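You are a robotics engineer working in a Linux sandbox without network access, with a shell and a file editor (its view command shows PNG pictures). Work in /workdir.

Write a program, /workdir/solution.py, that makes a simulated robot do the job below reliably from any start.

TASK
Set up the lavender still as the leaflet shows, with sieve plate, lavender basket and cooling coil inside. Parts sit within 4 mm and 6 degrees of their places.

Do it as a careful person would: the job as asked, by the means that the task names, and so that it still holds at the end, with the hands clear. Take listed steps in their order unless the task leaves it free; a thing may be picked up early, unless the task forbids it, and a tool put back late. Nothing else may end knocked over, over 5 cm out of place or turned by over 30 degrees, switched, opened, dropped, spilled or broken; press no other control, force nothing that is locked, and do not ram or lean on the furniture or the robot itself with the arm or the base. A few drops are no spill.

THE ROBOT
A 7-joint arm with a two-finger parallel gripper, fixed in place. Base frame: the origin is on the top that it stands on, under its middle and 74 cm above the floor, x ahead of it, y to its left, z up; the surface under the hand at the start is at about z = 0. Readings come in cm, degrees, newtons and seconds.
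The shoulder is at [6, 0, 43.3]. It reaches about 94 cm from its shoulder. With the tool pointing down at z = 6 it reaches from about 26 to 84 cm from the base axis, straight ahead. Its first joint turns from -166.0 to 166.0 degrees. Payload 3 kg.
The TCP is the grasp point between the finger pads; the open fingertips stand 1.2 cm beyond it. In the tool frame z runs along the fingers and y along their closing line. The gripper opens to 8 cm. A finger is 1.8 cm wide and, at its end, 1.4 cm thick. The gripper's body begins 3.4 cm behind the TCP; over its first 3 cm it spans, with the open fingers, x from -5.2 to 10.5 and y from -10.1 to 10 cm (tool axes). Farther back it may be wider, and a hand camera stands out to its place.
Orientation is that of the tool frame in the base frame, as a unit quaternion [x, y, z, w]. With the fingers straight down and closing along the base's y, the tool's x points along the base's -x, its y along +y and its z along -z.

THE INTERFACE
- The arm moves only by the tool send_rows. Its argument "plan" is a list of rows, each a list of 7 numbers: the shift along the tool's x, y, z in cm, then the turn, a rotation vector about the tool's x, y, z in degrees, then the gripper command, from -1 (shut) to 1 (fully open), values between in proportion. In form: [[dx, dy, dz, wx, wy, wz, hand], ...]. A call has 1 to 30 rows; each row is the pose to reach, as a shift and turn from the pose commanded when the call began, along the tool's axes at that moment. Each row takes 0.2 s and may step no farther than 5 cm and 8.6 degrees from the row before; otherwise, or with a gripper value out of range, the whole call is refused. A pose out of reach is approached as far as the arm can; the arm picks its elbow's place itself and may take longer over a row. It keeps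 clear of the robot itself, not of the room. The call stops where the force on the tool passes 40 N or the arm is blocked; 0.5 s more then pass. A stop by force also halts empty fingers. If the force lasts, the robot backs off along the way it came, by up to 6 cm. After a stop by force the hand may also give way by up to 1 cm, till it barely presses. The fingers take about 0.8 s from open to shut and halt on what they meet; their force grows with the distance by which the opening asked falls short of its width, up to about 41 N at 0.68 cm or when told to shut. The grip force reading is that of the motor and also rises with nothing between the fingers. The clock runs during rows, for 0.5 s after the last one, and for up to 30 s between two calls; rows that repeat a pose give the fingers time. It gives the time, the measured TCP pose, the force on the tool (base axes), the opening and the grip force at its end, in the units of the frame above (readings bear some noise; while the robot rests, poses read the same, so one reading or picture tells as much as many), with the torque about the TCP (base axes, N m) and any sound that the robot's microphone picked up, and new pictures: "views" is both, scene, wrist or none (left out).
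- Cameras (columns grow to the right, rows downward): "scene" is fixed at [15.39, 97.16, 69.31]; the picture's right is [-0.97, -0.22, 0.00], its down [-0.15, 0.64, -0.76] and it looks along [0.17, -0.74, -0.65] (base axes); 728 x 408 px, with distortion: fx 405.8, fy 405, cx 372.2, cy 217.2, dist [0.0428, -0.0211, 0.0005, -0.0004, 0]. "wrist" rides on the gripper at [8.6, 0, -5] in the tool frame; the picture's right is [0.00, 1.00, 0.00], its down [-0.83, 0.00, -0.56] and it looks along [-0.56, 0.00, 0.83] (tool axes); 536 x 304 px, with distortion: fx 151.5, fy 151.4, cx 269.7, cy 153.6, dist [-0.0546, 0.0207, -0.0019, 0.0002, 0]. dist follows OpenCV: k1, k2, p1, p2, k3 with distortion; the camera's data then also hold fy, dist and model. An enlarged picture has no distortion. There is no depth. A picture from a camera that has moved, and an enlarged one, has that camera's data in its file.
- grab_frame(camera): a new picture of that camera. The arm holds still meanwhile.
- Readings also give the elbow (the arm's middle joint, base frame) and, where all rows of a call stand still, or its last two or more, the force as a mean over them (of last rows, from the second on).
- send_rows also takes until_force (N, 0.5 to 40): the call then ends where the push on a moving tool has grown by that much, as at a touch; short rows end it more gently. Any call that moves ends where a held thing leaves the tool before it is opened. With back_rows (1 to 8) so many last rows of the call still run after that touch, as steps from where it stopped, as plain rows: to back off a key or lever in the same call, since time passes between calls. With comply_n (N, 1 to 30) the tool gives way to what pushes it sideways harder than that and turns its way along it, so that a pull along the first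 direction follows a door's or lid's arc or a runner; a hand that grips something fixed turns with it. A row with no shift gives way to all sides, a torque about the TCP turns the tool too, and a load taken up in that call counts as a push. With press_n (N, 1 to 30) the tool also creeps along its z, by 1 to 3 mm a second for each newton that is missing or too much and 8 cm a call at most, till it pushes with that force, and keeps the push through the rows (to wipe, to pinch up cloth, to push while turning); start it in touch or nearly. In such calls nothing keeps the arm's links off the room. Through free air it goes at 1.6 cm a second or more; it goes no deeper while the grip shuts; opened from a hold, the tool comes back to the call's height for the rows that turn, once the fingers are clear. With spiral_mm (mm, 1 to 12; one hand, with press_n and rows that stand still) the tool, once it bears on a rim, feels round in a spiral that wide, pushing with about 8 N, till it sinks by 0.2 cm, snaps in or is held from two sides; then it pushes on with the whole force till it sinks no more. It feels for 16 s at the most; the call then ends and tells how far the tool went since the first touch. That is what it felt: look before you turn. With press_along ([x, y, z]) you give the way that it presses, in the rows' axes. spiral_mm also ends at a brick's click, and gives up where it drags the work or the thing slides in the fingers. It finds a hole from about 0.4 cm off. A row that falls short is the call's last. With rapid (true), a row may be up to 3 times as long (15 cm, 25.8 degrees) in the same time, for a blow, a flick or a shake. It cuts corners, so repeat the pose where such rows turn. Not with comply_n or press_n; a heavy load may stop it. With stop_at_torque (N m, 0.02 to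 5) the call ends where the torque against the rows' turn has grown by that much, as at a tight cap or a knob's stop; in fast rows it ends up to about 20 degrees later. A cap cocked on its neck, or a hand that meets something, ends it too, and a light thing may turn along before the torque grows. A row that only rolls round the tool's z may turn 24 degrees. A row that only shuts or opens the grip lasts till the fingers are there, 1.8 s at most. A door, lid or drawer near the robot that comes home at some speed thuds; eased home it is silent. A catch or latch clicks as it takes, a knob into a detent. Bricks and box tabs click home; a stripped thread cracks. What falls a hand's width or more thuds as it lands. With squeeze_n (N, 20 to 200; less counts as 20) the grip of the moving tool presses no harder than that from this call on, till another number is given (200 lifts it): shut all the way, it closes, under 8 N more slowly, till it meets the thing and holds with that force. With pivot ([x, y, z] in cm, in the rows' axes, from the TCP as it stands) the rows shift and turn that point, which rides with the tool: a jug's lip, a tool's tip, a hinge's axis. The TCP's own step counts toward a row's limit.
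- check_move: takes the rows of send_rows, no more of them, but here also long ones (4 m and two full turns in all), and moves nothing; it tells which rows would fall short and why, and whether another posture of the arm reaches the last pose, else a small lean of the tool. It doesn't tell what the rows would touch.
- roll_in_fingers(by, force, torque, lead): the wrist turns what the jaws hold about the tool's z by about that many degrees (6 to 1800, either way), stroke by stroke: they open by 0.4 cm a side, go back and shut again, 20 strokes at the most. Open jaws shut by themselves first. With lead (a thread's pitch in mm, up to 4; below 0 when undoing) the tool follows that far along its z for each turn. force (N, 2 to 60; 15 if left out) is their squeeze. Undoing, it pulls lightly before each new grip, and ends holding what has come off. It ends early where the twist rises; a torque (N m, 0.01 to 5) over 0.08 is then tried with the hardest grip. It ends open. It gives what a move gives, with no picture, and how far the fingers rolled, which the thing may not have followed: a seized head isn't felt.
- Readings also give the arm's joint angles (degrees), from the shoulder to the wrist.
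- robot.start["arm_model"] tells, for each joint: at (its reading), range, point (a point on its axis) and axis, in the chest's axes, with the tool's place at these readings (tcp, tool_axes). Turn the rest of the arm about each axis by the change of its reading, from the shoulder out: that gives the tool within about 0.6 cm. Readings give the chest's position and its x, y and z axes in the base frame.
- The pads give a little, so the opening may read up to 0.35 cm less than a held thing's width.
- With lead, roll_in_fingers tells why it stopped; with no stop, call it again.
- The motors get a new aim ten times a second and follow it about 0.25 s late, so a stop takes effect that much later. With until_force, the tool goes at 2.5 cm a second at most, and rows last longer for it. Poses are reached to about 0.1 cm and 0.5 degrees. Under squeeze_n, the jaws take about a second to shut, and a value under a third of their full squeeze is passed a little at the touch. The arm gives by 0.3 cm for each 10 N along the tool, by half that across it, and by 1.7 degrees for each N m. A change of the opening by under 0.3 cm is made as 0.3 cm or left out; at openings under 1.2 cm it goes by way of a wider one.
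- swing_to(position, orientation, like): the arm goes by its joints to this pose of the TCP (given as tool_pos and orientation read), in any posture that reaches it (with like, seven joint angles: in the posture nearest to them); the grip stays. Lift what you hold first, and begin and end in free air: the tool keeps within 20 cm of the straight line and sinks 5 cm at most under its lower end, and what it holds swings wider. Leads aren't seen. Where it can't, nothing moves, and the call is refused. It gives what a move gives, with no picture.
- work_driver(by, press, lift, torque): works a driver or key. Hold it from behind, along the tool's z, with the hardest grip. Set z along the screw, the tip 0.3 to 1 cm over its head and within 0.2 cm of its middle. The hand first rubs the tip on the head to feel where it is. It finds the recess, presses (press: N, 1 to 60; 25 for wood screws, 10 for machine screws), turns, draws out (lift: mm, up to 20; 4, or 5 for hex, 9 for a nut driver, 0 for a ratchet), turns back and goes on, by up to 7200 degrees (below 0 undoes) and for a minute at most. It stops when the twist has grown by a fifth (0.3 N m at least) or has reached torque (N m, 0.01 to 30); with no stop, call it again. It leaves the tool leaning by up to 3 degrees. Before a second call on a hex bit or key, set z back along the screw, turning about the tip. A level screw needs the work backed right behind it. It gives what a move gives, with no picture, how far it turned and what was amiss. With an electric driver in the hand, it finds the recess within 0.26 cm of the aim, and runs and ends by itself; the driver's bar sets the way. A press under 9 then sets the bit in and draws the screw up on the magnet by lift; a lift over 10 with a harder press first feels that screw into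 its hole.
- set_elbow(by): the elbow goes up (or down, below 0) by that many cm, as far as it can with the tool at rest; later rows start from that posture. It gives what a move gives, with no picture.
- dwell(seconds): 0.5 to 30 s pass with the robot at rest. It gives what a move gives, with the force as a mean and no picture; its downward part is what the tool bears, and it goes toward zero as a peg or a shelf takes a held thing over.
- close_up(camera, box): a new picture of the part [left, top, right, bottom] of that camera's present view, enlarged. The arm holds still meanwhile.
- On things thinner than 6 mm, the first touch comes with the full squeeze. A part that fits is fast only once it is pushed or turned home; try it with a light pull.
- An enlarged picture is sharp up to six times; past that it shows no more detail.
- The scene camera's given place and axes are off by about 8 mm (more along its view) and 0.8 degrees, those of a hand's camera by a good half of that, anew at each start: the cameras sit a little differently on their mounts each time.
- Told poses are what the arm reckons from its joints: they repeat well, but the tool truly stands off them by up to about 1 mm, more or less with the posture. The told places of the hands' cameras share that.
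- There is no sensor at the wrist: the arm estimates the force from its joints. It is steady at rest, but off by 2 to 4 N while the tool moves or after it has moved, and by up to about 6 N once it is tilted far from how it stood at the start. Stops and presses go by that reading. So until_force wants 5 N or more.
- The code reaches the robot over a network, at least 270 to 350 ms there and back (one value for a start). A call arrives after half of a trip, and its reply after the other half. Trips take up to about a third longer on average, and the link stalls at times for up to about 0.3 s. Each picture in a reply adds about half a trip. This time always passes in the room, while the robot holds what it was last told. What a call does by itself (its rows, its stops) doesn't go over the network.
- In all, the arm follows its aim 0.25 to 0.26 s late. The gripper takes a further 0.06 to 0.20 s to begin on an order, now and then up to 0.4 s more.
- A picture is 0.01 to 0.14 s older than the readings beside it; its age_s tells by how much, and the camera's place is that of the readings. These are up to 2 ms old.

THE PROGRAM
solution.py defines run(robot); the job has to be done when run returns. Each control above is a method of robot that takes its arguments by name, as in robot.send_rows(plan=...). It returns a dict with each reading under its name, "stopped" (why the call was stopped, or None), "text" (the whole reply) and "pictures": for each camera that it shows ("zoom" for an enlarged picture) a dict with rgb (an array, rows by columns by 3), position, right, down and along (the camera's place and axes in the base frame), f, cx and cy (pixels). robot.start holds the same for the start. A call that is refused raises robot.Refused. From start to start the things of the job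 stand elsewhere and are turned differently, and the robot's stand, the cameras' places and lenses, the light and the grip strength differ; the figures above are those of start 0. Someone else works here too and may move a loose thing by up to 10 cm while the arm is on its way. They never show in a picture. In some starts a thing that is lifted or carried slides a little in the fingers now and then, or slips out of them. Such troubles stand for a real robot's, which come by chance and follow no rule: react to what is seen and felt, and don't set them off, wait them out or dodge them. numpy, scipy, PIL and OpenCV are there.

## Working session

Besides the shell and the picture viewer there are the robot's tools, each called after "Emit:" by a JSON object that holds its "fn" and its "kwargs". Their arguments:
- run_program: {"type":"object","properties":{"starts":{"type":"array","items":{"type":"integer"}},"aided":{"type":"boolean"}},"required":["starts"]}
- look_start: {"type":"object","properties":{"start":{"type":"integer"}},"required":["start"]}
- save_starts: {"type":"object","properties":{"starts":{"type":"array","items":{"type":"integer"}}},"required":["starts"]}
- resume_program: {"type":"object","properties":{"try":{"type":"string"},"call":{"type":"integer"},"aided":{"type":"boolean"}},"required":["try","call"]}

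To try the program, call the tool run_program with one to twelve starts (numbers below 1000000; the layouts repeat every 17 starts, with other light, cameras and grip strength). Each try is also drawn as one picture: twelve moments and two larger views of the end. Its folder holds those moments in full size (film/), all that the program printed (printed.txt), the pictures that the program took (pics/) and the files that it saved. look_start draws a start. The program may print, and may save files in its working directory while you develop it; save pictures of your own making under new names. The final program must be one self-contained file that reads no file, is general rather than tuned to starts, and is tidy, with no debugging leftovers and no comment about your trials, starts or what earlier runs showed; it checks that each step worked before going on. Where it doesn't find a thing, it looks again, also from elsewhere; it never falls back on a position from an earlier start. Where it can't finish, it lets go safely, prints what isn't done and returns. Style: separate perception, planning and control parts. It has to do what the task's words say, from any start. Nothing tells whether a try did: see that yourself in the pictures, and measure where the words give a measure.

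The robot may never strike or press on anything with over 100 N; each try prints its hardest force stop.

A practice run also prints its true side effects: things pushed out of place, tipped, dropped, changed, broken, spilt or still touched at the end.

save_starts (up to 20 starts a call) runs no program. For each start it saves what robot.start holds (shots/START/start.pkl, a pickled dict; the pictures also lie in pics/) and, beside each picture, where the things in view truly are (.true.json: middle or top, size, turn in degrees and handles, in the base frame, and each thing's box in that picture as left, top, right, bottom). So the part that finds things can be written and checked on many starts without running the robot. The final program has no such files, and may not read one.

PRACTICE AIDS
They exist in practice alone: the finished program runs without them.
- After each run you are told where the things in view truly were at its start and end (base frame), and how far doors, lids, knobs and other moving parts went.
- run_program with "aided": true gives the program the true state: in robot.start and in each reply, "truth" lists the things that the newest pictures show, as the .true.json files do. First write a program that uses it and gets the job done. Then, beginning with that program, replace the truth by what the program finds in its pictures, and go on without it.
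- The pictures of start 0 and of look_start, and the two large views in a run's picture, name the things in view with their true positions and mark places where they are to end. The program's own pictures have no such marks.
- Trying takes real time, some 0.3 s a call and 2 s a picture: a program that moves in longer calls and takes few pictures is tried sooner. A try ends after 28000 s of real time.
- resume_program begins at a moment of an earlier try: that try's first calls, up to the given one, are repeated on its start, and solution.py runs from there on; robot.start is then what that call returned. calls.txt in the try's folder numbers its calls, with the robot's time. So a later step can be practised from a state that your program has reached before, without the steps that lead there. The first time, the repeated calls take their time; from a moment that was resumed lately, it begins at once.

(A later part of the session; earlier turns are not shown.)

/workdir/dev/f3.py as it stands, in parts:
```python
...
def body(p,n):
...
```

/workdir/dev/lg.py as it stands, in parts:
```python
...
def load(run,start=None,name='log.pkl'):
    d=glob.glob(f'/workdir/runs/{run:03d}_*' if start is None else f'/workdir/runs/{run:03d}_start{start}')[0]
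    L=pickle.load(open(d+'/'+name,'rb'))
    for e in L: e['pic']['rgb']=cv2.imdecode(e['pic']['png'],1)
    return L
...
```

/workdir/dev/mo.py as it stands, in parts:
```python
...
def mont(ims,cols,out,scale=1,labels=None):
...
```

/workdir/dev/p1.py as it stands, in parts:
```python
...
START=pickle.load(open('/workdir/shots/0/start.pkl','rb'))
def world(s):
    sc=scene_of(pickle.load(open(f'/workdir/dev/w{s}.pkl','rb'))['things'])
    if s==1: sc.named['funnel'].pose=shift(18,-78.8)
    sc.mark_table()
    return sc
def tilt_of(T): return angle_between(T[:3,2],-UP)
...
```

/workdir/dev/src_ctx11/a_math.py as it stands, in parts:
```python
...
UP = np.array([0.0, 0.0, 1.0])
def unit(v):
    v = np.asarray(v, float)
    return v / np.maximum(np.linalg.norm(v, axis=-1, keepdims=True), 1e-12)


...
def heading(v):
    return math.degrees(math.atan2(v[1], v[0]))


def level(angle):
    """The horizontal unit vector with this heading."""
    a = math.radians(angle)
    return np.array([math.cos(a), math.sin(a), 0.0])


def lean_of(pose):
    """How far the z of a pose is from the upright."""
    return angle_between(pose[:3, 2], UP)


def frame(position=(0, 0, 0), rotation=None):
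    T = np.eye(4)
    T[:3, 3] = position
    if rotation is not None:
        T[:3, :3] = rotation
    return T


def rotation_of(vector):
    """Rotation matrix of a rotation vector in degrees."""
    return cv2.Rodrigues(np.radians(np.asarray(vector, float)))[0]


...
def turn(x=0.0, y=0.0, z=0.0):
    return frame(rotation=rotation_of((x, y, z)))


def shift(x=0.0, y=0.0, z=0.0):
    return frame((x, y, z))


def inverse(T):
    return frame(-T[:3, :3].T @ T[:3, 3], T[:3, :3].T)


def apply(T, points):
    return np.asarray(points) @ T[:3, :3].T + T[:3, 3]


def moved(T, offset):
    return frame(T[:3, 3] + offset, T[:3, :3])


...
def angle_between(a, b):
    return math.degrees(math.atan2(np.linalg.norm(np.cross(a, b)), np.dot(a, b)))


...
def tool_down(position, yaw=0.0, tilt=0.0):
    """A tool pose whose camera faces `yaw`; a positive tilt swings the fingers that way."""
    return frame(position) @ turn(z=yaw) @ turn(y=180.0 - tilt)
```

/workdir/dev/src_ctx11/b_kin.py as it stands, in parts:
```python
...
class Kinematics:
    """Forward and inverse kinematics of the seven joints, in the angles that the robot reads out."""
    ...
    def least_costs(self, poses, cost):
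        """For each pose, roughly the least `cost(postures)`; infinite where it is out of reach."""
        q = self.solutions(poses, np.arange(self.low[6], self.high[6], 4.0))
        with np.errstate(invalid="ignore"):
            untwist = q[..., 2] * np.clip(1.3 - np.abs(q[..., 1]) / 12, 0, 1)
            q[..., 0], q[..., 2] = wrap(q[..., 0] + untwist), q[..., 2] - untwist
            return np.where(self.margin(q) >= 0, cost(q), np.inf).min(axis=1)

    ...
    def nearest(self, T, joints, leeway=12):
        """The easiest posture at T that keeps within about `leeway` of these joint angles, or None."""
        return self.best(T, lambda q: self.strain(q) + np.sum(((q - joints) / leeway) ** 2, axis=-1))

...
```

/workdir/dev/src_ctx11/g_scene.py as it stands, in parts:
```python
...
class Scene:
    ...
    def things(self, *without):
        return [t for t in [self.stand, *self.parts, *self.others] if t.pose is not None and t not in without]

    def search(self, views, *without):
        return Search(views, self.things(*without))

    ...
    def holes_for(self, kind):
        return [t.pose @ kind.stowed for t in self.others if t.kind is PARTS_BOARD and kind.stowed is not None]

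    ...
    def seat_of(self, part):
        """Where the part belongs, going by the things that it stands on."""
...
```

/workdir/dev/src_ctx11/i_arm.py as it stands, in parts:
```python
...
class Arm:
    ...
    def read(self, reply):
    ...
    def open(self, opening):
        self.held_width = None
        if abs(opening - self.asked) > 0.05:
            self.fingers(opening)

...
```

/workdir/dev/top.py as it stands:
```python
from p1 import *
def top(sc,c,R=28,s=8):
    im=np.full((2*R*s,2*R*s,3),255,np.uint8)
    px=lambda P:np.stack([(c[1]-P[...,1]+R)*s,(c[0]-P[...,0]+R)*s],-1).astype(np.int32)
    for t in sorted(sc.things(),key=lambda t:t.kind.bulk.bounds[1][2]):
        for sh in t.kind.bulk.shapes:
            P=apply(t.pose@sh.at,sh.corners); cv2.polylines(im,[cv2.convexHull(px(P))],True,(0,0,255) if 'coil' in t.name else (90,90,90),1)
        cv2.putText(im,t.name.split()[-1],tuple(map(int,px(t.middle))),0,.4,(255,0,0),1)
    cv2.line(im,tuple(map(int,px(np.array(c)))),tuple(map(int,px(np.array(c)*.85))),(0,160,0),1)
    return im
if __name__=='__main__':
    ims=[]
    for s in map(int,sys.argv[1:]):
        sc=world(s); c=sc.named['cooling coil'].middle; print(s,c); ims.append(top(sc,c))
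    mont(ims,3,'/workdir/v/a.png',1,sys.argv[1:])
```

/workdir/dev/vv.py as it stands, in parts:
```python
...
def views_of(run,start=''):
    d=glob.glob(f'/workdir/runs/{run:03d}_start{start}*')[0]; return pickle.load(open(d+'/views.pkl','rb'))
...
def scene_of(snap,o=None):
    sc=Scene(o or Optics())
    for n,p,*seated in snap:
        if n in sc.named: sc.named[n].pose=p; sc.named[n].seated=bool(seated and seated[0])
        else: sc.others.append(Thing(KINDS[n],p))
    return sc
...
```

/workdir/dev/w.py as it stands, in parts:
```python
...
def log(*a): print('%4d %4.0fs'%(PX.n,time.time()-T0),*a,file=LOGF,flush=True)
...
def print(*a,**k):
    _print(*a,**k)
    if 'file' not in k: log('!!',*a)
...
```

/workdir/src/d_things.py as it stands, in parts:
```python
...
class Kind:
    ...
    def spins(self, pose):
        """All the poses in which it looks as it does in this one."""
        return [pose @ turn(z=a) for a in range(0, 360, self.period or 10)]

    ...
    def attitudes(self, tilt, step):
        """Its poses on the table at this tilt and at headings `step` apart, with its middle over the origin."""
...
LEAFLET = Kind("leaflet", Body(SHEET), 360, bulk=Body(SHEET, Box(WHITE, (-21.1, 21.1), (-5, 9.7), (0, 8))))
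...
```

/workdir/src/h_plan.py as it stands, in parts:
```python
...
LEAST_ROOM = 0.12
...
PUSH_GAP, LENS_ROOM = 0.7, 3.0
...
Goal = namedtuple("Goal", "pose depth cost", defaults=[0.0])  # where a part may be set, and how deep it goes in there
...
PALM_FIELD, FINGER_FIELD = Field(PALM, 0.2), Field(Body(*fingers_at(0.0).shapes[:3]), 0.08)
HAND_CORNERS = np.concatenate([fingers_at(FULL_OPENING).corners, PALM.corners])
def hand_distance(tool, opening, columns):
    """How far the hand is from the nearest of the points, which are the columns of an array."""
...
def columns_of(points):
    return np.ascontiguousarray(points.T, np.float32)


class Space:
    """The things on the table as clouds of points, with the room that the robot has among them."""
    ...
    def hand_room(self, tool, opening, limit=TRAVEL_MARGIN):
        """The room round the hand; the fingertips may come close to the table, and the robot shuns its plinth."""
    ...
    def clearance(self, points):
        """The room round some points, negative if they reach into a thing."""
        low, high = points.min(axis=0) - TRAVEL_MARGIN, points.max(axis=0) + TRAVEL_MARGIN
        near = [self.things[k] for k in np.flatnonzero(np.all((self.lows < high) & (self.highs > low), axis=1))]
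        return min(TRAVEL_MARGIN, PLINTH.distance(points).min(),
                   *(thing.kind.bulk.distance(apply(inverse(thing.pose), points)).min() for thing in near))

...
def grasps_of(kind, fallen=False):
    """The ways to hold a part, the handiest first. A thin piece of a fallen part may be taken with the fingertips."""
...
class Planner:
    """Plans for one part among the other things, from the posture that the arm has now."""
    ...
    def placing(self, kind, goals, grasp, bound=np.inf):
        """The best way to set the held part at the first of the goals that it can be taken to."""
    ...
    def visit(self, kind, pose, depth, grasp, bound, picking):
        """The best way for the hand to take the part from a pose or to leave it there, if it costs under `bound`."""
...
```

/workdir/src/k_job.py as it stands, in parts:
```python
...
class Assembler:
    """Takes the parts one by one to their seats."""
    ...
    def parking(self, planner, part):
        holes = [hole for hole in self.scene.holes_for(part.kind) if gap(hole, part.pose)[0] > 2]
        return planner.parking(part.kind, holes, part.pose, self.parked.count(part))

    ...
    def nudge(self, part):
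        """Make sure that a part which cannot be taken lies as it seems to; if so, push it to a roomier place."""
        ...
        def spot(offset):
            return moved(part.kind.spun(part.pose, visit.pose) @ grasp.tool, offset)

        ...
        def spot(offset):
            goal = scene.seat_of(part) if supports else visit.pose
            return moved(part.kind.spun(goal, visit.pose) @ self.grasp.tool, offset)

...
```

```bash
cd /workdir/dev && OMP_NUM_THREADS=1 python3 vv.py 33:157 dome,leaflet 434 436 439 458 2>&1 | tail -3; OMP_NUM_THREADS=1 python3 - <<'E'
from vv import *
print([e['n'] for e in views_of(33,'157') if 410<e['n']<470])
E
```

```text
    mont([draw(V[n],names) for n in ns],2 if len(ns)>1 else 1,'/workdir/v/a.png',1 if len(ns)<2 else 0.62,ns)
               ~^^^
KeyError: 434
[411, 417, 419, 422, 425, 427, 430, 433, 435, 439, 443, 445, 448, 452, 454, 458, 462, 464, 468]
```

```bash
cd /workdir/dev && python3 - <<'E'
import re,glob,numpy as np
rows=[]
for f in sorted(g for r in range(21,34) for g in glob.glob(f'/workdir/runs/{r:03d}_start*/log.txt')):
    L=open(f).read().split('\n'); name=None; gz=0
    for i,l in enumerate(L):
        if '=====' in l: name=l.split('===== ')[1]
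        m=re.search(r' plan .*grasp \[(.*?)\]',l)
        if m: gz=float(m[1].split()[2])
        if 'has left the fingers' in l:
            st=next((L[j] for j in range(i-1,i-4,-1) if ' stop ' in L[j]),'')
            p=re.findall(r'\[([-\d., ]+)\]',st)
            p=np.array(p[-1].split(','),float) if p else None
            ex=next((x for x in L[i:i+60] if 'EXAMINE' in x and 'True' in x),'')
            m=re.search(r'best \d+ \[(.*?)\].*tilt (\S+)',ex)
            q=np.array(m[1].split(),float) if m else None
            print(f.split('/')[3],name[:14].ljust(14),st.split()[3] if st else '-','h %.0f'%(p[2]-gz) if p is not None else '','roll %.0f tilt %s'%(np.linalg.norm((p-q)[:2]),m[2]) if m and p is not None else 'lost', 'DONE' if any('still is set up' in x for x in L) else 'failed')
E
```

```text
021_start10 spirit burner  send_rows h 4 lost failed
021_start7 tall cooler    swing_to h 12 lost failed
022_start1 cooling coil   send_rows h -5 roll 5 tilt 85.2/85 DONE
022_start2 spirit burner  send_rows h 2 roll 5 tilt 0.0/0 failed
022_start2 funnel         send_rows h 1 roll 7 tilt 64.1/64 failed
022_start6 lavender baske swing_to h 18 lost failed
023_start6 blue flask     swing_to h 5 roll 1 tilt 0.1/0 failed
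024_start2 tall cooler    swing_to h 9 roll 10 tilt 90.2/90 failed
024_start6 short column   swing_to h 3 roll 0 tilt 0.0/0 DONE
024_start6 onion dome     swing_to h 27 roll 14 tilt 123.8/124 DONE
024_start6 small ring     send_rows h 2 roll 4 tilt 0.1/0 DONE
025_start16 sieve plate    swing_to h 4 roll 3 tilt 0.4/0 DONE
028_start20 spirit burner  send_rows h 8 roll 0 tilt 0.0/0 DONE
028_start22 short column   swing_to h 9 roll 13 tilt 90.7/91 DONE
028_start44 tall cooler    swing_to h 3 roll 5 tilt 0.0/0 DONE
028_start44 tall cooler    swing_to h 13 roll 11 tilt 90.5/90 DONE
030_start107 blue flask     send_rows h 4 roll 7 tilt 108.3/108 failed
031_start121 onion dome     send_rows h 1 roll 2 tilt 123.8/124 failed
031_start123 blue flask     swing_to h 12 lost failed
032_start136 spirit burner  swing_to h 8 roll 9 tilt 134.4/135 DONE
032_start136 funnel         swing_to h 21 roll 3 tilt 62.3/62 DONE
032_start136 small ring     send_rows h 2 roll 3 tilt 0.0/0 DONE
032_start139 cooling coil   send_rows h -8 roll 6 tilt 89.1/89 DONE
032_start150 spirit burner  swing_to h 8 roll 11 tilt 0.0/0 failed
033_start154 sieve plate    swing_to h 2 roll 1 tilt 0.0/0 DONE
033_start157 spirit burner  send_rows h 8 roll 1 tilt 9.3/9 failed
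033_start157 sieve plate    swing_to h 11 roll 15 tilt 0.5/0 failed
033_start157 short column   swing_to h 9 roll 22 tilt 90.5/90 failed
033_start157 onion dome     swing_to h 15 roll 19 tilt 123.7/124 failed
```

```bash
cd /workdir/dev && OMP_NUM_THREADS=1 python3 vv.py 33:157 dome,leaflet 433 435 439 458 2>&1 | tail -3; cat p1.py | head -40; cat p3.py
```

```text
from vv import *
START=pickle.load(open('/workdir/shots/0/start.pkl','rb'))
def world(s):
    sc=scene_of(pickle.load(open(f'/workdir/dev/w{s}.pkl','rb'))['things'])
    if s==1: sc.named['funnel'].pose=shift(18,-78.8)
    sc.mark_table()
    return sc
def tilt_of(T): return angle_between(T[:3,2],-UP)
if __name__=='__main__':
  K=Kinematics(START); D={}
  for s in map(int,sys.argv[1:]):
    sc=world(s); q=np.array(START['joint angles'],float); out=[]; T0=time.time()
    for part in sc.parts:
      for attempt in range(4):
        t0=time.time(); k=part.kind; g=sc.seat_of(part); depth=sc.depth_of(part); P=Planner(K,sc.things(part),sc.table,q); tag=''
        plan=P.transfer(k,part.pose,depth,[Goal(g,k.depth)])
        if plan is None or not attempt and P.regrasp_pays(k,plan,[Goal(g,k.depth)]):
            other=P.transfer(k,part.pose,depth,P.parking(k,[h for h in sc.holes_for(k) if gap(h,part.pose)[0]>2],part.middle))
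            if other: tag='PARK '; plan=other
        t1=time.time()
        if plan is None:
            push=P.nudge(k,part.pose); out.append(k.name+' NOPLAN %.0f+%.0fs %s'%(t1-t0,time.time()-t1,push and (push.tool[:3,3],push.way,tilt_of(push.tool))))
            if push: part.pose=push.outcome; continue
            part.pose=g; break
        D.setdefault(k.name,[]).append('%.1f/%.0f'%(plan.grasp.tool[2,3],angle_between(plan.grasp.tool[:3,2],-UP)))
        a=Router(Space(K,sc.things()),q,plan.pick.opening,None).path(plan.pick.joints)
        low=K.nearest(moved(plan.pick.pose@plan.grasp.tool,plan.pick.route.loaded),plan.pick.joints)
        b=Router(Space(K,sc.things(part)),low,plan.grasp.width,load_of(k,plan.grasp)).path(plan.place.joints)
        q=K.nearest(moved(plan.place.pose@plan.grasp.tool,plan.place.route.empty),plan.place.joints); part.pose=plan.place.pose
        if tag or not a or not b or plan.pick.cost+plan.place.cost>9 or time.time()-t0>12: out.append('%s%s c%.0f(%.0f %.0f) t%.0f,%.0f p%s%s %.0f+%.0fs'%(tag,k.name.split()[-1][:6],plan.cost,plan.pick.cost,plan.place.cost,tilt_of(plan.pick.pose@plan.grasp.tool),tilt_of(plan.place.pose@plan.grasp.tool),len(a) if a else 'NONE',len(b) if b else 'NONE',t1-t0,time.time()-t1))
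        if not tag: break
    print(s,'%.0fs'%(time.time()-T0),' | '.join(out),flush=True)
  if 0:
    for n,v in D.items(): print(n,' '.join(v))
from p2 import *
sc,part=upto(int(sys.argv[1]),sys.argv[2]); k=part.kind; P=Planner(K,sc.things(part),sc.table,START['joint angles']); g0=sc.seat_of(part)
print('seat',g0[:3,3],heading(g0[:3,0]),'stand',sc.stand.pose[:3,3],heading(sc.stand.pose[:3,0]))
for g in grasps_of(k)[:int(sys.argv[3])]:
    t0=time.time()
    T=g0@g.tool
    v=P.placing(k,[(g0,k.depth)],g,100); u=P.visit(k,part.pose,sc.depth_of(part),g,100,True)
    e=[K.least_costs([shift(z=r)@T],P.effort)[0] for r in (0,k.depth+2)]
    print('c%.1f'%g.cost,g.tool[:3,3],'t%.0f'%tilt_of(g.tool),'yaw%.0f'%heading(T[:3,0]),'place',v and round(v.cost,1),'pick',u and round(u.cost,1),'eff',np.round(e,1),'room%.2f'%P.space.hand_room(T,g.width+.7,1.2),limiter(sc,part,T,g.width+.7),v and v.joints.round(),'%.1fs'%(time.time()-t0))
```

View /workdir/v/a.png

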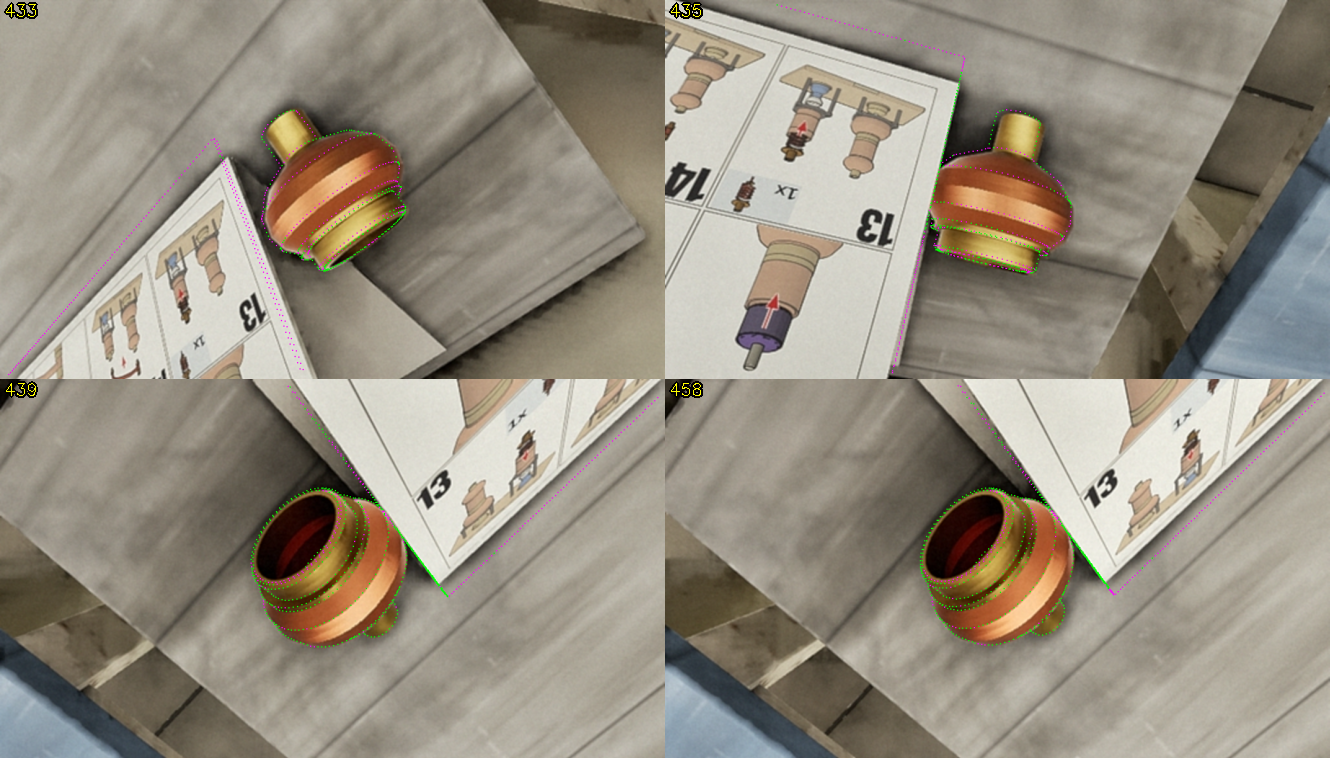

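```bash
cd /workdir/dev && cat > n1.py <<'E'
from p1 import *
import collections
e=[e for e in views_of(33,'157') if e['n']==458][0]; sc=scene_of(e['after']); sc.table=pickle.load(open('/workdir/runs/033_start157/state_onion_dome.pkl','rb'))['table']
K=Kinematics(pickle.load(open('/workdir/runs/033_start157/state_onion_dome.pkl','rb'))['start']); part=sc.named['onion dome']; k=part.kind
P=Planner(K,sc.things(part),sc.table,e['joints'])
print('clear',P.space.clearance(apply(part.pose,k.points)),'leaflet',[t.pose[:3,3] for t in sc.others if t.kind is LEAFLET],part.pose[:3,2])
rows=[]
for g in grasps_of(k,True):
    for sp in k.spins(part.pose):
        T=sp@g.tool
        if T[2,2]<0.3 and apply(T,HAND_CORNERS)[:,2].min()>0.08:
            r=P.space.hand_room(T,min(8,g.width+1),1.2)
            if r>0: rows.append((round(g.cost,1),g.width,round(tilt_of(T)),round(r,2),*np.round([K.least_costs([shift(z=z)@T],P.effort)[0] for z in (0,2)],1)))
print(len(rows)); 
for r in rows[:30]: print([float(x) for x in r])
calls=[]; orig=P.pushing
def spy(own,aim,way,outcome):
    ahead,room=unit(way),P.space.hand_room; stroke=way+PUSH_GAP*ahead; why=collections.Counter()
    for height,tilt,yaw in itertools.product((-0.5,0.5,1.3,2.1),(0,-13,13,-26,26),range(0,360,15)):
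        tools=(tool_down(aim+UP*height-back*ahead,heading(way)+yaw,tilt) for back in np.arange(10,0,-0.2))
        tool=next((t for t in tools if hand_distance(t,0,own)<PUSH_GAP),None)
        if tool is None: why['none']+=1; continue
        if PALM_FIELD.nearest(columns_of(apply(inverse(tool),own.T)))<1.1: why['palm']+=1; continue
        if hand_distance(moved(tool,PUSH_GAP*ahead),0,own)>.1: why['miss']+=1; continue
        if any(room(moved(tool,s*stroke),0)<.4 for s in np.linspace(0,1,10)): why['room']+=1; continue
        why['ok%.0f'%K.least_costs([tool],K.strain)[0]]+=1
    print(way.round(1),dict(why)); return None
P.pushing=spy; P.nudge(k,part.pose)
E
OMP_NUM_THREADS=1 python3 n1.py; cat ../src/b_kin.py | sed -n 60,108p
```

```text
clear -0.5084986067478177 leaflet [array([61.2 , 31.67, -0.1 ])] [-0.83  0.05 -0.55]
8
[4.0, 2.15, 34.0, 0.03, 1.2, 1.2]
[4.0, 2.15, 34.0, 0.03, 0.6, 0.6]
[10.4, 7.1, 29.0, 0.04, inf, inf]
[10.4, 7.1, 29.0, 0.04, inf, inf]
[13.2, 7.1, 29.0, 0.04, inf, inf]
[13.2, 7.1, 29.0, 0.04, inf, inf]
[16.4, 7.1, 29.0, 0.04, inf, inf]
[16.4, 7.1, 29.0, 0.04, inf, inf]
[-11.6  -3.1   0. ] {'palm': 241, 'room': 130, 'miss': 109}
[-12.   0.   0.] {'palm': 241, 'room': 85, 'miss': 154}
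[-11.6   3.1   0. ] {'palm': 241, 'room': 103, 'miss': 136}
[-8.7 -2.3  0. ] {'palm': 241, 'room': 130, 'miss': 109}
[-9.  0.  0.] {'palm': 241, 'room': 85, 'miss': 154}
[-8.7  2.3  0. ] {'palm': 241, 'room': 103, 'miss': 136}
[-10.4   6.    0. ] {'palm': 241, 'room': 175, 'miss': 64}
[-7.8  4.5  0. ] {'palm': 241, 'room': 175, 'miss': 64}
[-5.8 -1.6  0. ] {'palm': 241, 'room': 130, 'miss': 109}
[-6.  0.  0.] {'palm': 241, 'room': 85, 'miss': 154}
[-5.8  1.6  0. ] {'palm': 241, 'room': 103, 'miss': 136}
[-8.5  8.5  0. ] {'palm': 239, 'room': 215, 'miss': 26}
[-6.4  6.4  0. ] {'palm': 239, 'room': 215, 'miss': 26}
[-5.2  3.   0. ] {'palm': 241, 'room': 175, 'miss': 64}
[-2.9  0.8  0. ] {'palm': 241, 'room': 103, 'miss': 136}
[-2.9 -0.8  0. ] {'palm': 241, 'room': 130, 'miss': 109}
[-4.2  4.2  0. ] {'palm': 239, 'room': 215, 'miss': 26}
[-3.  0.  0.] {'palm': 241, 'room': 85, 'miss': 154}
[-2.6  1.5  0. ] {'palm': 241, 'room': 175, 'miss': 64}
[-6.  10.4  0. ] {'palm': 240, 'room': 206, 'miss': 34}
[-4.5  7.8  0. ] {'palm': 240, 'room': 206, 'miss': 34}
[-2.1  2.1  0. ] {'palm': 239, 'room': 215, 'miss': 26}
[-3.   5.2  0. ] {'palm': 240, 'room': 206, 'miss': 34}
[-1.5  2.6  0. ] {'palm': 240, 'room': 206, 'miss': 34}
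[-0.8  2.9  0. ] {'palm': 245, 'room': 210, 'miss': 25}
[-1.6  5.8  0. ] {'palm': 245, 'room': 210, 'miss': 25}
[0. 3. 0.] {'palm': 243, 'room': 223, 'miss': 14}
[-2.3  8.7  0. ] {'palm': 245, 'room': 210, 'miss': 25}
            z3 = np.cos(q4)[:, None] * z5 - np.sin(q4)[:, None] * x4
            for lean in (1, -1):
                q1 = np.arctan2(lean * z3[:, 1], lean * z3[:, 0])
                q2 = lean * np.arccos(np.clip(z3[:, 2], -1, 1))
                y2 = np.stack([-np.sin(q1), np.cos(q1), 0 * q1], axis=1)
                q3 = np.arctan2(-np.sum(y4 * np.cross(y2, z3), axis=1), np.sum(y4 * y2, axis=1))
                found.append(np.stack([q1, q2, q3, q4, q5, q6, q7], axis=1).reshape(len(poses), -1, 7))
        q = np.degrees(np.concatenate(found, axis=1))
        q[..., 5] = wrap(q[..., 5] - 73) + 73
        return q

    def postures(self, T, last=None):
        """The postures that reach the tool pose T, at these angles of the last joint or all along its range."""
        q = self.solutions([T], np.arange(self.low[6], self.high[6], 2.0) if last is None else last)[0]
        return q[self.margin(q) >= 0]

    def least_costs(self, poses, cost):
        """For each pose, roughly the least `cost(postures)`; infinite where it is out of reach."""
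        q = self.solutions(poses, np.arange(self.low[6], self.high[6], 4.0))
        with np.errstate(invalid="ignore"):
            untwist = q[..., 2] * np.clip(1.3 - np.abs(q[..., 1]) / 12, 0, 1)
            q[..., 0], q[..., 2] = wrap(q[..., 0] + untwist), q[..., 2] - untwist
            return np.where(self.margin(q) >= 0, cost(q), np.inf).min(axis=1)

    def best(self, T, cost):
        """The posture at T for which `cost(postures)` is least, or None."""
        found = self.postures(T)
        if not len(found):
            return None
        seeds = found[np.argsort(cost(found))[:3], 6]
        upright = found[np.argmin(np.abs(found[:, 1])), 6]
        found = self.postures(T, np.add.outer([*seeds, upright], np.linspace(-2, 2, 21)).ravel())
        return found[np.argmin(cost(found))]

    def nearest(self, T, joints, leeway=12):
        """The easiest posture at T that keeps within about `leeway` of these joint angles, or None."""
        return self.best(T, lambda q: self.strain(q) + np.sum(((q - joints) / leeway) ** 2, axis=-1))

    def strain(self, joints):
        """A cost for twisted postures and for joints near their ends."""
        slack = np.minimum(joints - self.low, self.high - joints)
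        tight = np.maximum(1 - slack / (25, 20, 25, 12, 25, 20, 20), 0)
        return 6 * np.sum(tight ** 2, axis=-1) + (joints[..., 2] / 45) ** 2 + (joints[..., 4] / 110) ** 2

    def margin(self, joints):
        """How far the joint nearest to one of its ends is from it."""
        return np.minimum(joints - self.low, self.high - joints).min(axis=-1)
```

```bash
cd /workdir/dev && cat > p5.py <<'E'
"""p5.py first step count : recovery plans for parts that fell on their way and rolled till they met something; p5.py -r file... replays"""
from p1 import *
K=Kinematics(START); q=np.array(START['joint angles'],float)
WORLDS={}
def case(seed):
    rng=np.random.default_rng(seed); s=int(rng.integers(17)); sc=world(s); i=int(rng.integers(14))
    for p in sc.parts[:i]: p.pose=sc.seat_of(p); p.seated=True
    part=sc.parts[i]; k=part.kind; seat=sc.seat_of(part); home=part.middle
    rests=[r for r in k.rests if (k.name,r) not in (('funnel',90),) and r!=180 and (k.name,r)!=('thermometer',90)]
    upright=k.downs[0]==0 and k.name!='thermometer'
    rest=0 if not rests or upright and rng.uniform()<.25 else 180 if 180 in k.rests and rng.uniform()<.12 else rests[rng.integers(len(rests))]
    sp=Space(K,sc.things(part))
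    for _ in range(500):
        a=rng.uniform(); spot=(a*home+(1-a)*seat[:3,3]+rng.normal(size=3)*4)*(1,1,0)
        pose=moved(turn(z=rng.uniform(0,360))@k.attitudes(rest,400)[0]@turn(z=rng.uniform(0,360)*(k.dial is not None)),spot)
        if sp.clearance(apply(pose,k.points))>0.1: break
    way=level(rng.uniform(0,360))*.2
    for _ in range(int(rng.uniform(2,20 if rest else 10)/.2)):
        if sp.clearance(apply(moved(pose,way),k.points))<0.02: break
        pose=moved(pose,way)
    part.pose=pose
    return s,sc,part,seat,rest,sp.clearance(apply(pose,k.points))
def solve(seed):
    s,sc,part,seat,rest,clear=case(seed); k=part.kind; spot=part.middle
    class Sc:
        failed=[]
        def planner(s,*w): return Planner(K,sc.things(*w),sc.table,q)
    A=Assembler.__new__(Assembler); A.scene=sc; A.scout=Sc(); A.parked=[]; out=[]; t0=time.time(); ok=False
    for step in range(7):
        plan=A.plan(part)
        if plan is None:
            push=A.scout.planner(part).nudge(k,part.pose); out.append('nudge' if push else 'NOWAY')
            if not push: break
            part.pose=push.outcome; continue
        v=A.scout.planner(part).placing(k,[Goal(seat,k.depth)],plan.grasp)
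        ok=v is not None
        if not ok: v=A.scout.planner(part).placing(k,A.parking(A.scout.planner(part),part),plan.grasp); A.parked.append(part)
        if v is None: out.append('NOPARK'); break
        out.append('%s c%.0f'%('seat' if ok else 'park%.0f'%angle_between(v.pose[:3,2],UP),plan.cost))
        part.pose=v.pose; t=lean_of(v.pose)
        if not ok and t>1 and k.downs[0]==0:
            r=max([0]+[r for r in k.rests if r<=t+1])
            if k.name=='funnel': r=min(r,62)
            if abs(r-t)>1:
                P=frame((0,0,0),rotation_of(unit(np.cross(UP,v.pose[:3,2]))*(r-t))@v.pose[:3,:3]); m=apply(v.pose,k.body.middle)-apply(P,k.body.middle)
                part.pose=moved(P,[m[0],m[1],-apply(P,k.body.corners)[:,2].min()])
        if ok: break
    print('ok ' if ok else 'BAD',seed,'L%d'%s,k.name.split()[-1],rest,spot[:2].round(),'cl%.1f'%clear,' | '.join(out),'%.0fs'%(time.time()-t0),flush=True)
if __name__=='__main__':
    if sys.argv[1]=='-r':
        for seed in sys.argv[2:]: solve(int(seed))
    else:
        a,b,n=map(int,sys.argv[1:4])
        for seed in range(a,a+b*n,b): solve(seed)
E
(OMP_NUM_THREADS=1 python3 p5.py 0 2 100 > /tmp/mc_a.txt 2>&1 &  OMP_NUM_THREADS=1 python3 p5.py 1 2 100 > /tmp/mc_b.txt 2>&1; wait); cat /tmp/mc_a.txt /tmp/mc_b.txt | grep -c ok;  cat /tmp/mc_a.txt /tmp/mc_b.txt | grep BAD
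```

```text
Still running in the background as job /tmp/bash_jobs.1000/d97226ace8c6 (pid 27465).
```

```bash
ls /tmp/bash_jobs.1000/d97226ace8c6; cat /tmp/bash_jobs.1000/d97226ace8c6/rc 2>/dev/null; pgrep -af p5.py; wc -l /tmp/mc_a.txt /tmp/mc_b.txt; cat /tmp/mc_a.txt /tmp/mc_b.txt | grep -v '^ok' | cut -c1-200
```

```text
pid
stderr
stdout
waiter
  53 /tmp/mc_a.txt
  48 /tmp/mc_b.txt
 101 total
BAD 6 L7 flask 109 [11. -9.] cl0.1 NOWAY 30s
BAD 52 L16 funnel 62 [  6. -13.] cl0.1 NOWAY 32s
BAD 82 L12 thermometer 45 [63. 28.] cl0.6 NOWAY 29s
BAD 39 L16 flask 90 [ 10. -33.] cl0.1 NOWAY 29s
BAD 41 L11 thermometer 45 [ 26. -10.] cl0.1 NOWAY 43s
BAD 51 L6 thermometer 45 [ 53. -21.] cl2.0 NOWAY 25s
BAD 55 L16 coil 86 [ 10. -11.] cl0.2 NOWAY 33s
BAD 63 L7 flask 109 [  7. -13.] cl0.2 NOWAY 26s
```

```bash
pgrep -af p5.py; wc -l /tmp/mc_a.txt /tmp/mc_b.txt; cat /tmp/mc_a.txt /tmp/mc_b.txt | grep -v '^ok' | cut -c1-200; cat /tmp/mc_a.txt /tmp/mc_b.txt | grep -c nudge
```

```text
  100 /tmp/mc_a.txt
  100 /tmp/mc_b.txt
  200 total
BAD 6 L7 flask 109 [11. -9.] cl0.1 NOWAY 30s
BAD 52 L16 funnel 62 [  6. -13.] cl0.1 NOWAY 32s
BAD 82 L12 thermometer 45 [63. 28.] cl0.6 NOWAY 29s
BAD 148 L1 funnel 62 [ 13. -81.] cl2.0 nudge | NOWAY 12s
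BAD 150 L8 burner 90 [16. 15.] cl2.0 nudge | NOWAY 55s
BAD 158 L7 thermometer 45 [ 11. -11.] cl2.0 NOWAY 34s
BAD 180 L4 funnel 62 [ 38. -15.] cl0.1 NOWAY 10s
BAD 184 L6 burner 90 [ 8. 21.] cl2.0 NOWAY 26s
BAD 39 L16 flask 90 [ 10. -33.] cl0.1 NOWAY 29s
BAD 41 L11 thermometer 45 [ 26. -10.] cl0.1 NOWAY 43s
BAD 51 L6 thermometer 45 [ 53. -21.] cl2.0 NOWAY 25s
BAD 55 L16 coil 86 [ 10. -11.] cl0.2 NOWAY 33s
BAD 63 L7 flask 109 [  7. -13.] cl0.2 NOWAY 26s
BAD 97 L2 ring 0 [20.  2.] cl1.7 NOWAY 33s
BAD 101 L5 thermometer 45 [ 40. -50.] cl2.0 NOWAY 41s
BAD 147 L0 thermometer 45 [ 54. -31.] cl2.0 NOWAY 37s
BAD 179 L16 neck 90 [ 23. -52.] cl0.1 nudge | NOWAY 28s
27
```

```bash
cd /workdir/dev; grep thermometer /tmp/mc_a.txt /tmp/mc_b.txt | cut -d: -f2; cat > n2.py <<'E'
from p5 import *
for seed in map(int,sys.argv[1:]):
    s,sc,part,seat,rest,clear=case(seed); k=part.kind; P=Planner(K,sc.things(part),sc.table,q)
    print('==',seed,k.name,part.middle,'axis',part.pose[:3,2]); rows=[]
    for g in grasps_of(k,rest>20):
        for sp in k.spins(part.pose):
            T=sp@g.tool
            if T[2,2]<0.3 and apply(T,HAND_CORNERS)[:,2].min()>0.08:
                r=P.space.hand_room(T,min(8,g.width+1),1.2); rows.append((g,T,r))
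    print(len(grasps_of(k,True)),'grasps',len(rows),'above table',sum(r>LEAST_ROOM for _,_,r in rows),'with room'); n=0
    for g,T,r in rows:
        if r>LEAST_ROOM and n<8:
            n+=1; v=P.visit(k,part.pose,0,g,35,True); u=v and P.placing(k,[Goal(seat,k.depth)],g); w=v and not u and P.placing(k,P.parking(k,sc.holes_for(k),part.pose,0),g)
            print(' c%.1f w%.1f rel tilt %.0f abs %.0f room %.2f eff'%(g.cost,g.width,tilt_of(g.tool),tilt_of(T),r),np.round([K.least_costs([shift(z=z)@T],P.effort)[0] for z in (0,2)],1),'pick',v and round(v.cost,1),'seat',u and round(u.cost,1),'park',w and round(w.cost,1))
E
OMP_NUM_THREADS=1 python3 n2.py 51 101 147 82 41
```

```text
ok  4 L12 thermometer 45 [62. 11.] cl0.0 seat c13 4s
ok  10 L13 thermometer 45 [-15. -20.] cl2.0 nudge | seat c3 13s
ok  64 L8 thermometer 45 [-24. -53.] cl2.0 seat c12 1s
BAD 82 L12 thermometer 45 [63. 28.] cl0.6 NOWAY 29s
ok  98 L5 thermometer 45 [ 27. -40.] cl1.4 nudge | seat c12 14s
ok  106 L9 thermometer 180 [  2. -54.] cl2.0 park100 c28 | park45 c10 | seat c7 65s
ok  110 L10 thermometer 45 [ 37. -22.] cl0.2 seat c21 9s
ok  118 L6 thermometer 45 [ 47. -27.] cl0.1 nudge | park0 c6 | seat c4 27s
ok  134 L13 thermometer 45 [ 10. -22.] cl0.0 nudge | seat c12 30s
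BAD 158 L7 thermometer 45 [ 11. -11.] cl2.0 NOWAY 34s
BAD 41 L11 thermometer 45 [ 26. -10.] cl0.1 NOWAY 43s
BAD 51 L6 thermometer 45 [ 53. -21.] cl2.0 NOWAY 25s
ok  93 L16 thermometer 45 [ 31. -29.] cl0.1 nudge | seat c17 32s
BAD 101 L5 thermometer 45 [ 40. -50.] cl2.0 NOWAY 41s
ok  119 L7 thermometer 45 [-26. -42.] cl2.0 seat c7 0s
ok  133 L8 thermometer 45 [ 11. -22.] cl0.1 nudge | nudge | seat c8 42s
BAD 147 L0 thermometer 45 [ 54. -31.] cl2.0 NOWAY 37s
ok  153 L11 thermometer 45 [  2. -21.] cl2.0 seat c5 1s
ok  183 L16 thermometer 45 [ 28. -32.] cl0.1 nudge | seat c15 28s
ok  191 L1 thermometer 45 [ 39. -37.] cl2.0 seat c15 3s
ok  197 L15 thermometer 45 [47.  3.] cl2.0 seat c4 0s
== 51 thermometer [ 53.12 -21.5    1.13] axis [ 0.4  -0.58  0.71]
6052 grasps 218 above table 12 with room
 c3.7 w3.3 rel tilt 75 abs 30 room 0.76 eff [3.2 3. ] pick None seat None park None
 c4.0 w3.3 rel tilt 75 abs 30 room 0.78 eff [3.1 3.1] pick None seat None park None
 c4.4 w3.3 rel tilt 75 abs 30 room 0.61 eff [3.1 3.2] pick 6.1 seat None park None
 c4.6 w3.3 rel tilt 75 abs 30 room 1.06 eff [3.2 3. ] pick None seat None park None
 c5.3 w3.3 rel tilt 75 abs 30 room 0.93 eff [3.2 3. ] pick None seat None park None
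 c6.2 w3.3 rel tilt 75 abs 30 room 1.20 eff [3.2 2.9] pick None seat None park None
 c7.9 w3.3 rel tilt 75 abs 30 room 1.11 eff [3.2 2.9] pick None seat None park None
 c8.8 w3.3 rel tilt 75 abs 30 room 1.20 eff [3.2 2.9] pick None seat None park None
== 101 thermometer [ 39.7  -49.69   1.13] axis [0.13 0.7  0.71]
6052 grasps 214 above table 0 with room
== 147 thermometer [ 54.3  -31.02   1.13] axis [-0.44  0.55  0.71]
6052 grasps 215 above table 0 with room
== 82 thermometer [62.88 28.34  1.13] axis [-0.54 -0.46  0.71]
6052 grasps 216 above table 0 with room
== 41 thermometer [ 26.48 -10.32   1.13] axis [-0.7  -0.07  0.71]
6052 grasps 211 above table 0 with room
```

```bash
cd /workdir/dev && cat > n3.py <<'E'
from p5 import *
from top import top
import collections
ims=[]
for seed in map(int,sys.argv[1:]):
    s,sc,part,seat,rest,clear=case(seed); k=part.kind; P=Planner(K,sc.things(part),sc.table,q)
    print('==',seed,k.name,part.middle); im=top(sc,part.middle,24,9); cv2.circle(im,(216,216),6,(0,0,255),1); ims.append(im); N=[0]
    def spy(own,aim,way,outcome):
        N[0]+=1
        if N[0]>3: return None
        ahead,room=unit(way),P.space.hand_room; stroke=way+PUSH_GAP*ahead; why=collections.Counter()
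        for height,tilt,yaw in itertools.product((-0.5,0.5,1.3,2.1),(0,-13,13,-26,26),range(0,360,15)):
            tools=(tool_down(aim+UP*height-back*ahead,heading(way)+yaw,tilt) for back in np.arange(10,0,-0.2))
            tool=next((t for t in tools if hand_distance(t,0,own)<PUSH_GAP),None)
            if tool is None: why['none']+=1; continue
            if PALM_FIELD.nearest(columns_of(apply(inverse(tool),own.T)))<1.1: why['palm']+=1; continue
            if any(room(moved(tool,s*stroke),0)<.4 for s in np.linspace(0,1,10)): why['room']+=1; continue
            if hand_distance(moved(tool,PUSH_GAP*ahead),0,own)>.1: why['miss']+=1; continue
            why['ok%.0f'%K.least_costs([tool],K.strain)[0]]+=1
        print(way.round(1),dict(why)); return None
    P.pushing=spy; P.nudge(k,part.pose); print(N,'pushes tried')
mont(ims,3,'/workdir/v/a.png',1,sys.argv[1:])
E
OMP_NUM_THREADS=1 python3 n3.py 51 101 147 82 41 180 39 97 184
```

```text
== 51 thermometer [ 53.12 -21.5    1.13]
[ 0. 12.  0.] {'room': 426, 'palm': 54}
[-3.1 11.6  0. ] {'room': 423, 'palm': 57}
[-6.  10.4  0. ] {'room': 425, 'palm': 55}
[16] pushes tried
== 101 thermometer [ 39.7  -49.69   1.13]
[-8.5  8.5  0. ] {'room': 423, 'palm': 57}
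[-6.  10.4  0. ] {'room': 426, 'palm': 54}
[-3.1 11.6  0. ] {'room': 429, 'palm': 51}
[41] pushes tried
== 147 thermometer [ 54.3  -31.02   1.13]
[-10.4  -6.    0. ] {'room': 425, 'palm': 55}
[-3.1 11.6  0. ] {'room': 430, 'palm': 50}
[-4.5  7.8  0. ] {'room': 423, 'palm': 57}
[36] pushes tried
== 82 thermometer [62.88 28.34  1.13]
[-8.5 -8.5  0. ] {'room': 423, 'palm': 57}
[-10.4  -6.    0. ] {'room': 424, 'palm': 56}
[-6.4 -6.4  0. ] {'room': 423, 'palm': 57}
[25] pushes tried
== 41 thermometer [ 26.48 -10.32   1.13]
[ -0. -12.   0.] {'room': 428, 'palm': 52}
[ 2.3 -8.7  0. ] {'room': 423, 'palm': 57}
[  3.1 -11.6   0. ] {'room': 423, 'palm': 57}
[41] pushes tried
== 180 funnel [ 38.2  -15.27   1.45]
[-11.6  -3.1   0. ] {'room': 360, 'palm': 120}
[-8.7 -2.3  0. ] {'room': 360, 'palm': 120}
[-10.4  -6.    0. ] {'room': 362, 'palm': 118}
[6] pushes tried
== 39 blue flask [ 10.28 -33.1    2.2 ]
[-10.4  -6.    0. ] {'palm': 112, 'room': 368}
[-11.6  -3.1   0. ] {'palm': 114, 'room': 366}
[-8.7 -2.3  0. ] {'palm': 114, 'room': 366}
[31] pushes tried
== 97 small ring [20.39  1.51  0.5 ]
[ 5.2 -3.   0. ] {'room': 458, 'palm': 22}
[  6.  -10.4   0. ] {'room': 460, 'palm': 20}
[ 6.4 -6.4  0. ] {'room': 458, 'palm': 22}
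[60] pushes tried
== 184 spirit burner [ 8.12 21.03  2.5 ]
[ 0. 12.  0.] {'palm': 155, 'room': 325}
[-3.1 11.6  0. ] {'palm': 151, 'room': 329}
[ 3.1 11.6  0. ] {'palm': 157, 'room': 323}
[32] pushes tried
```

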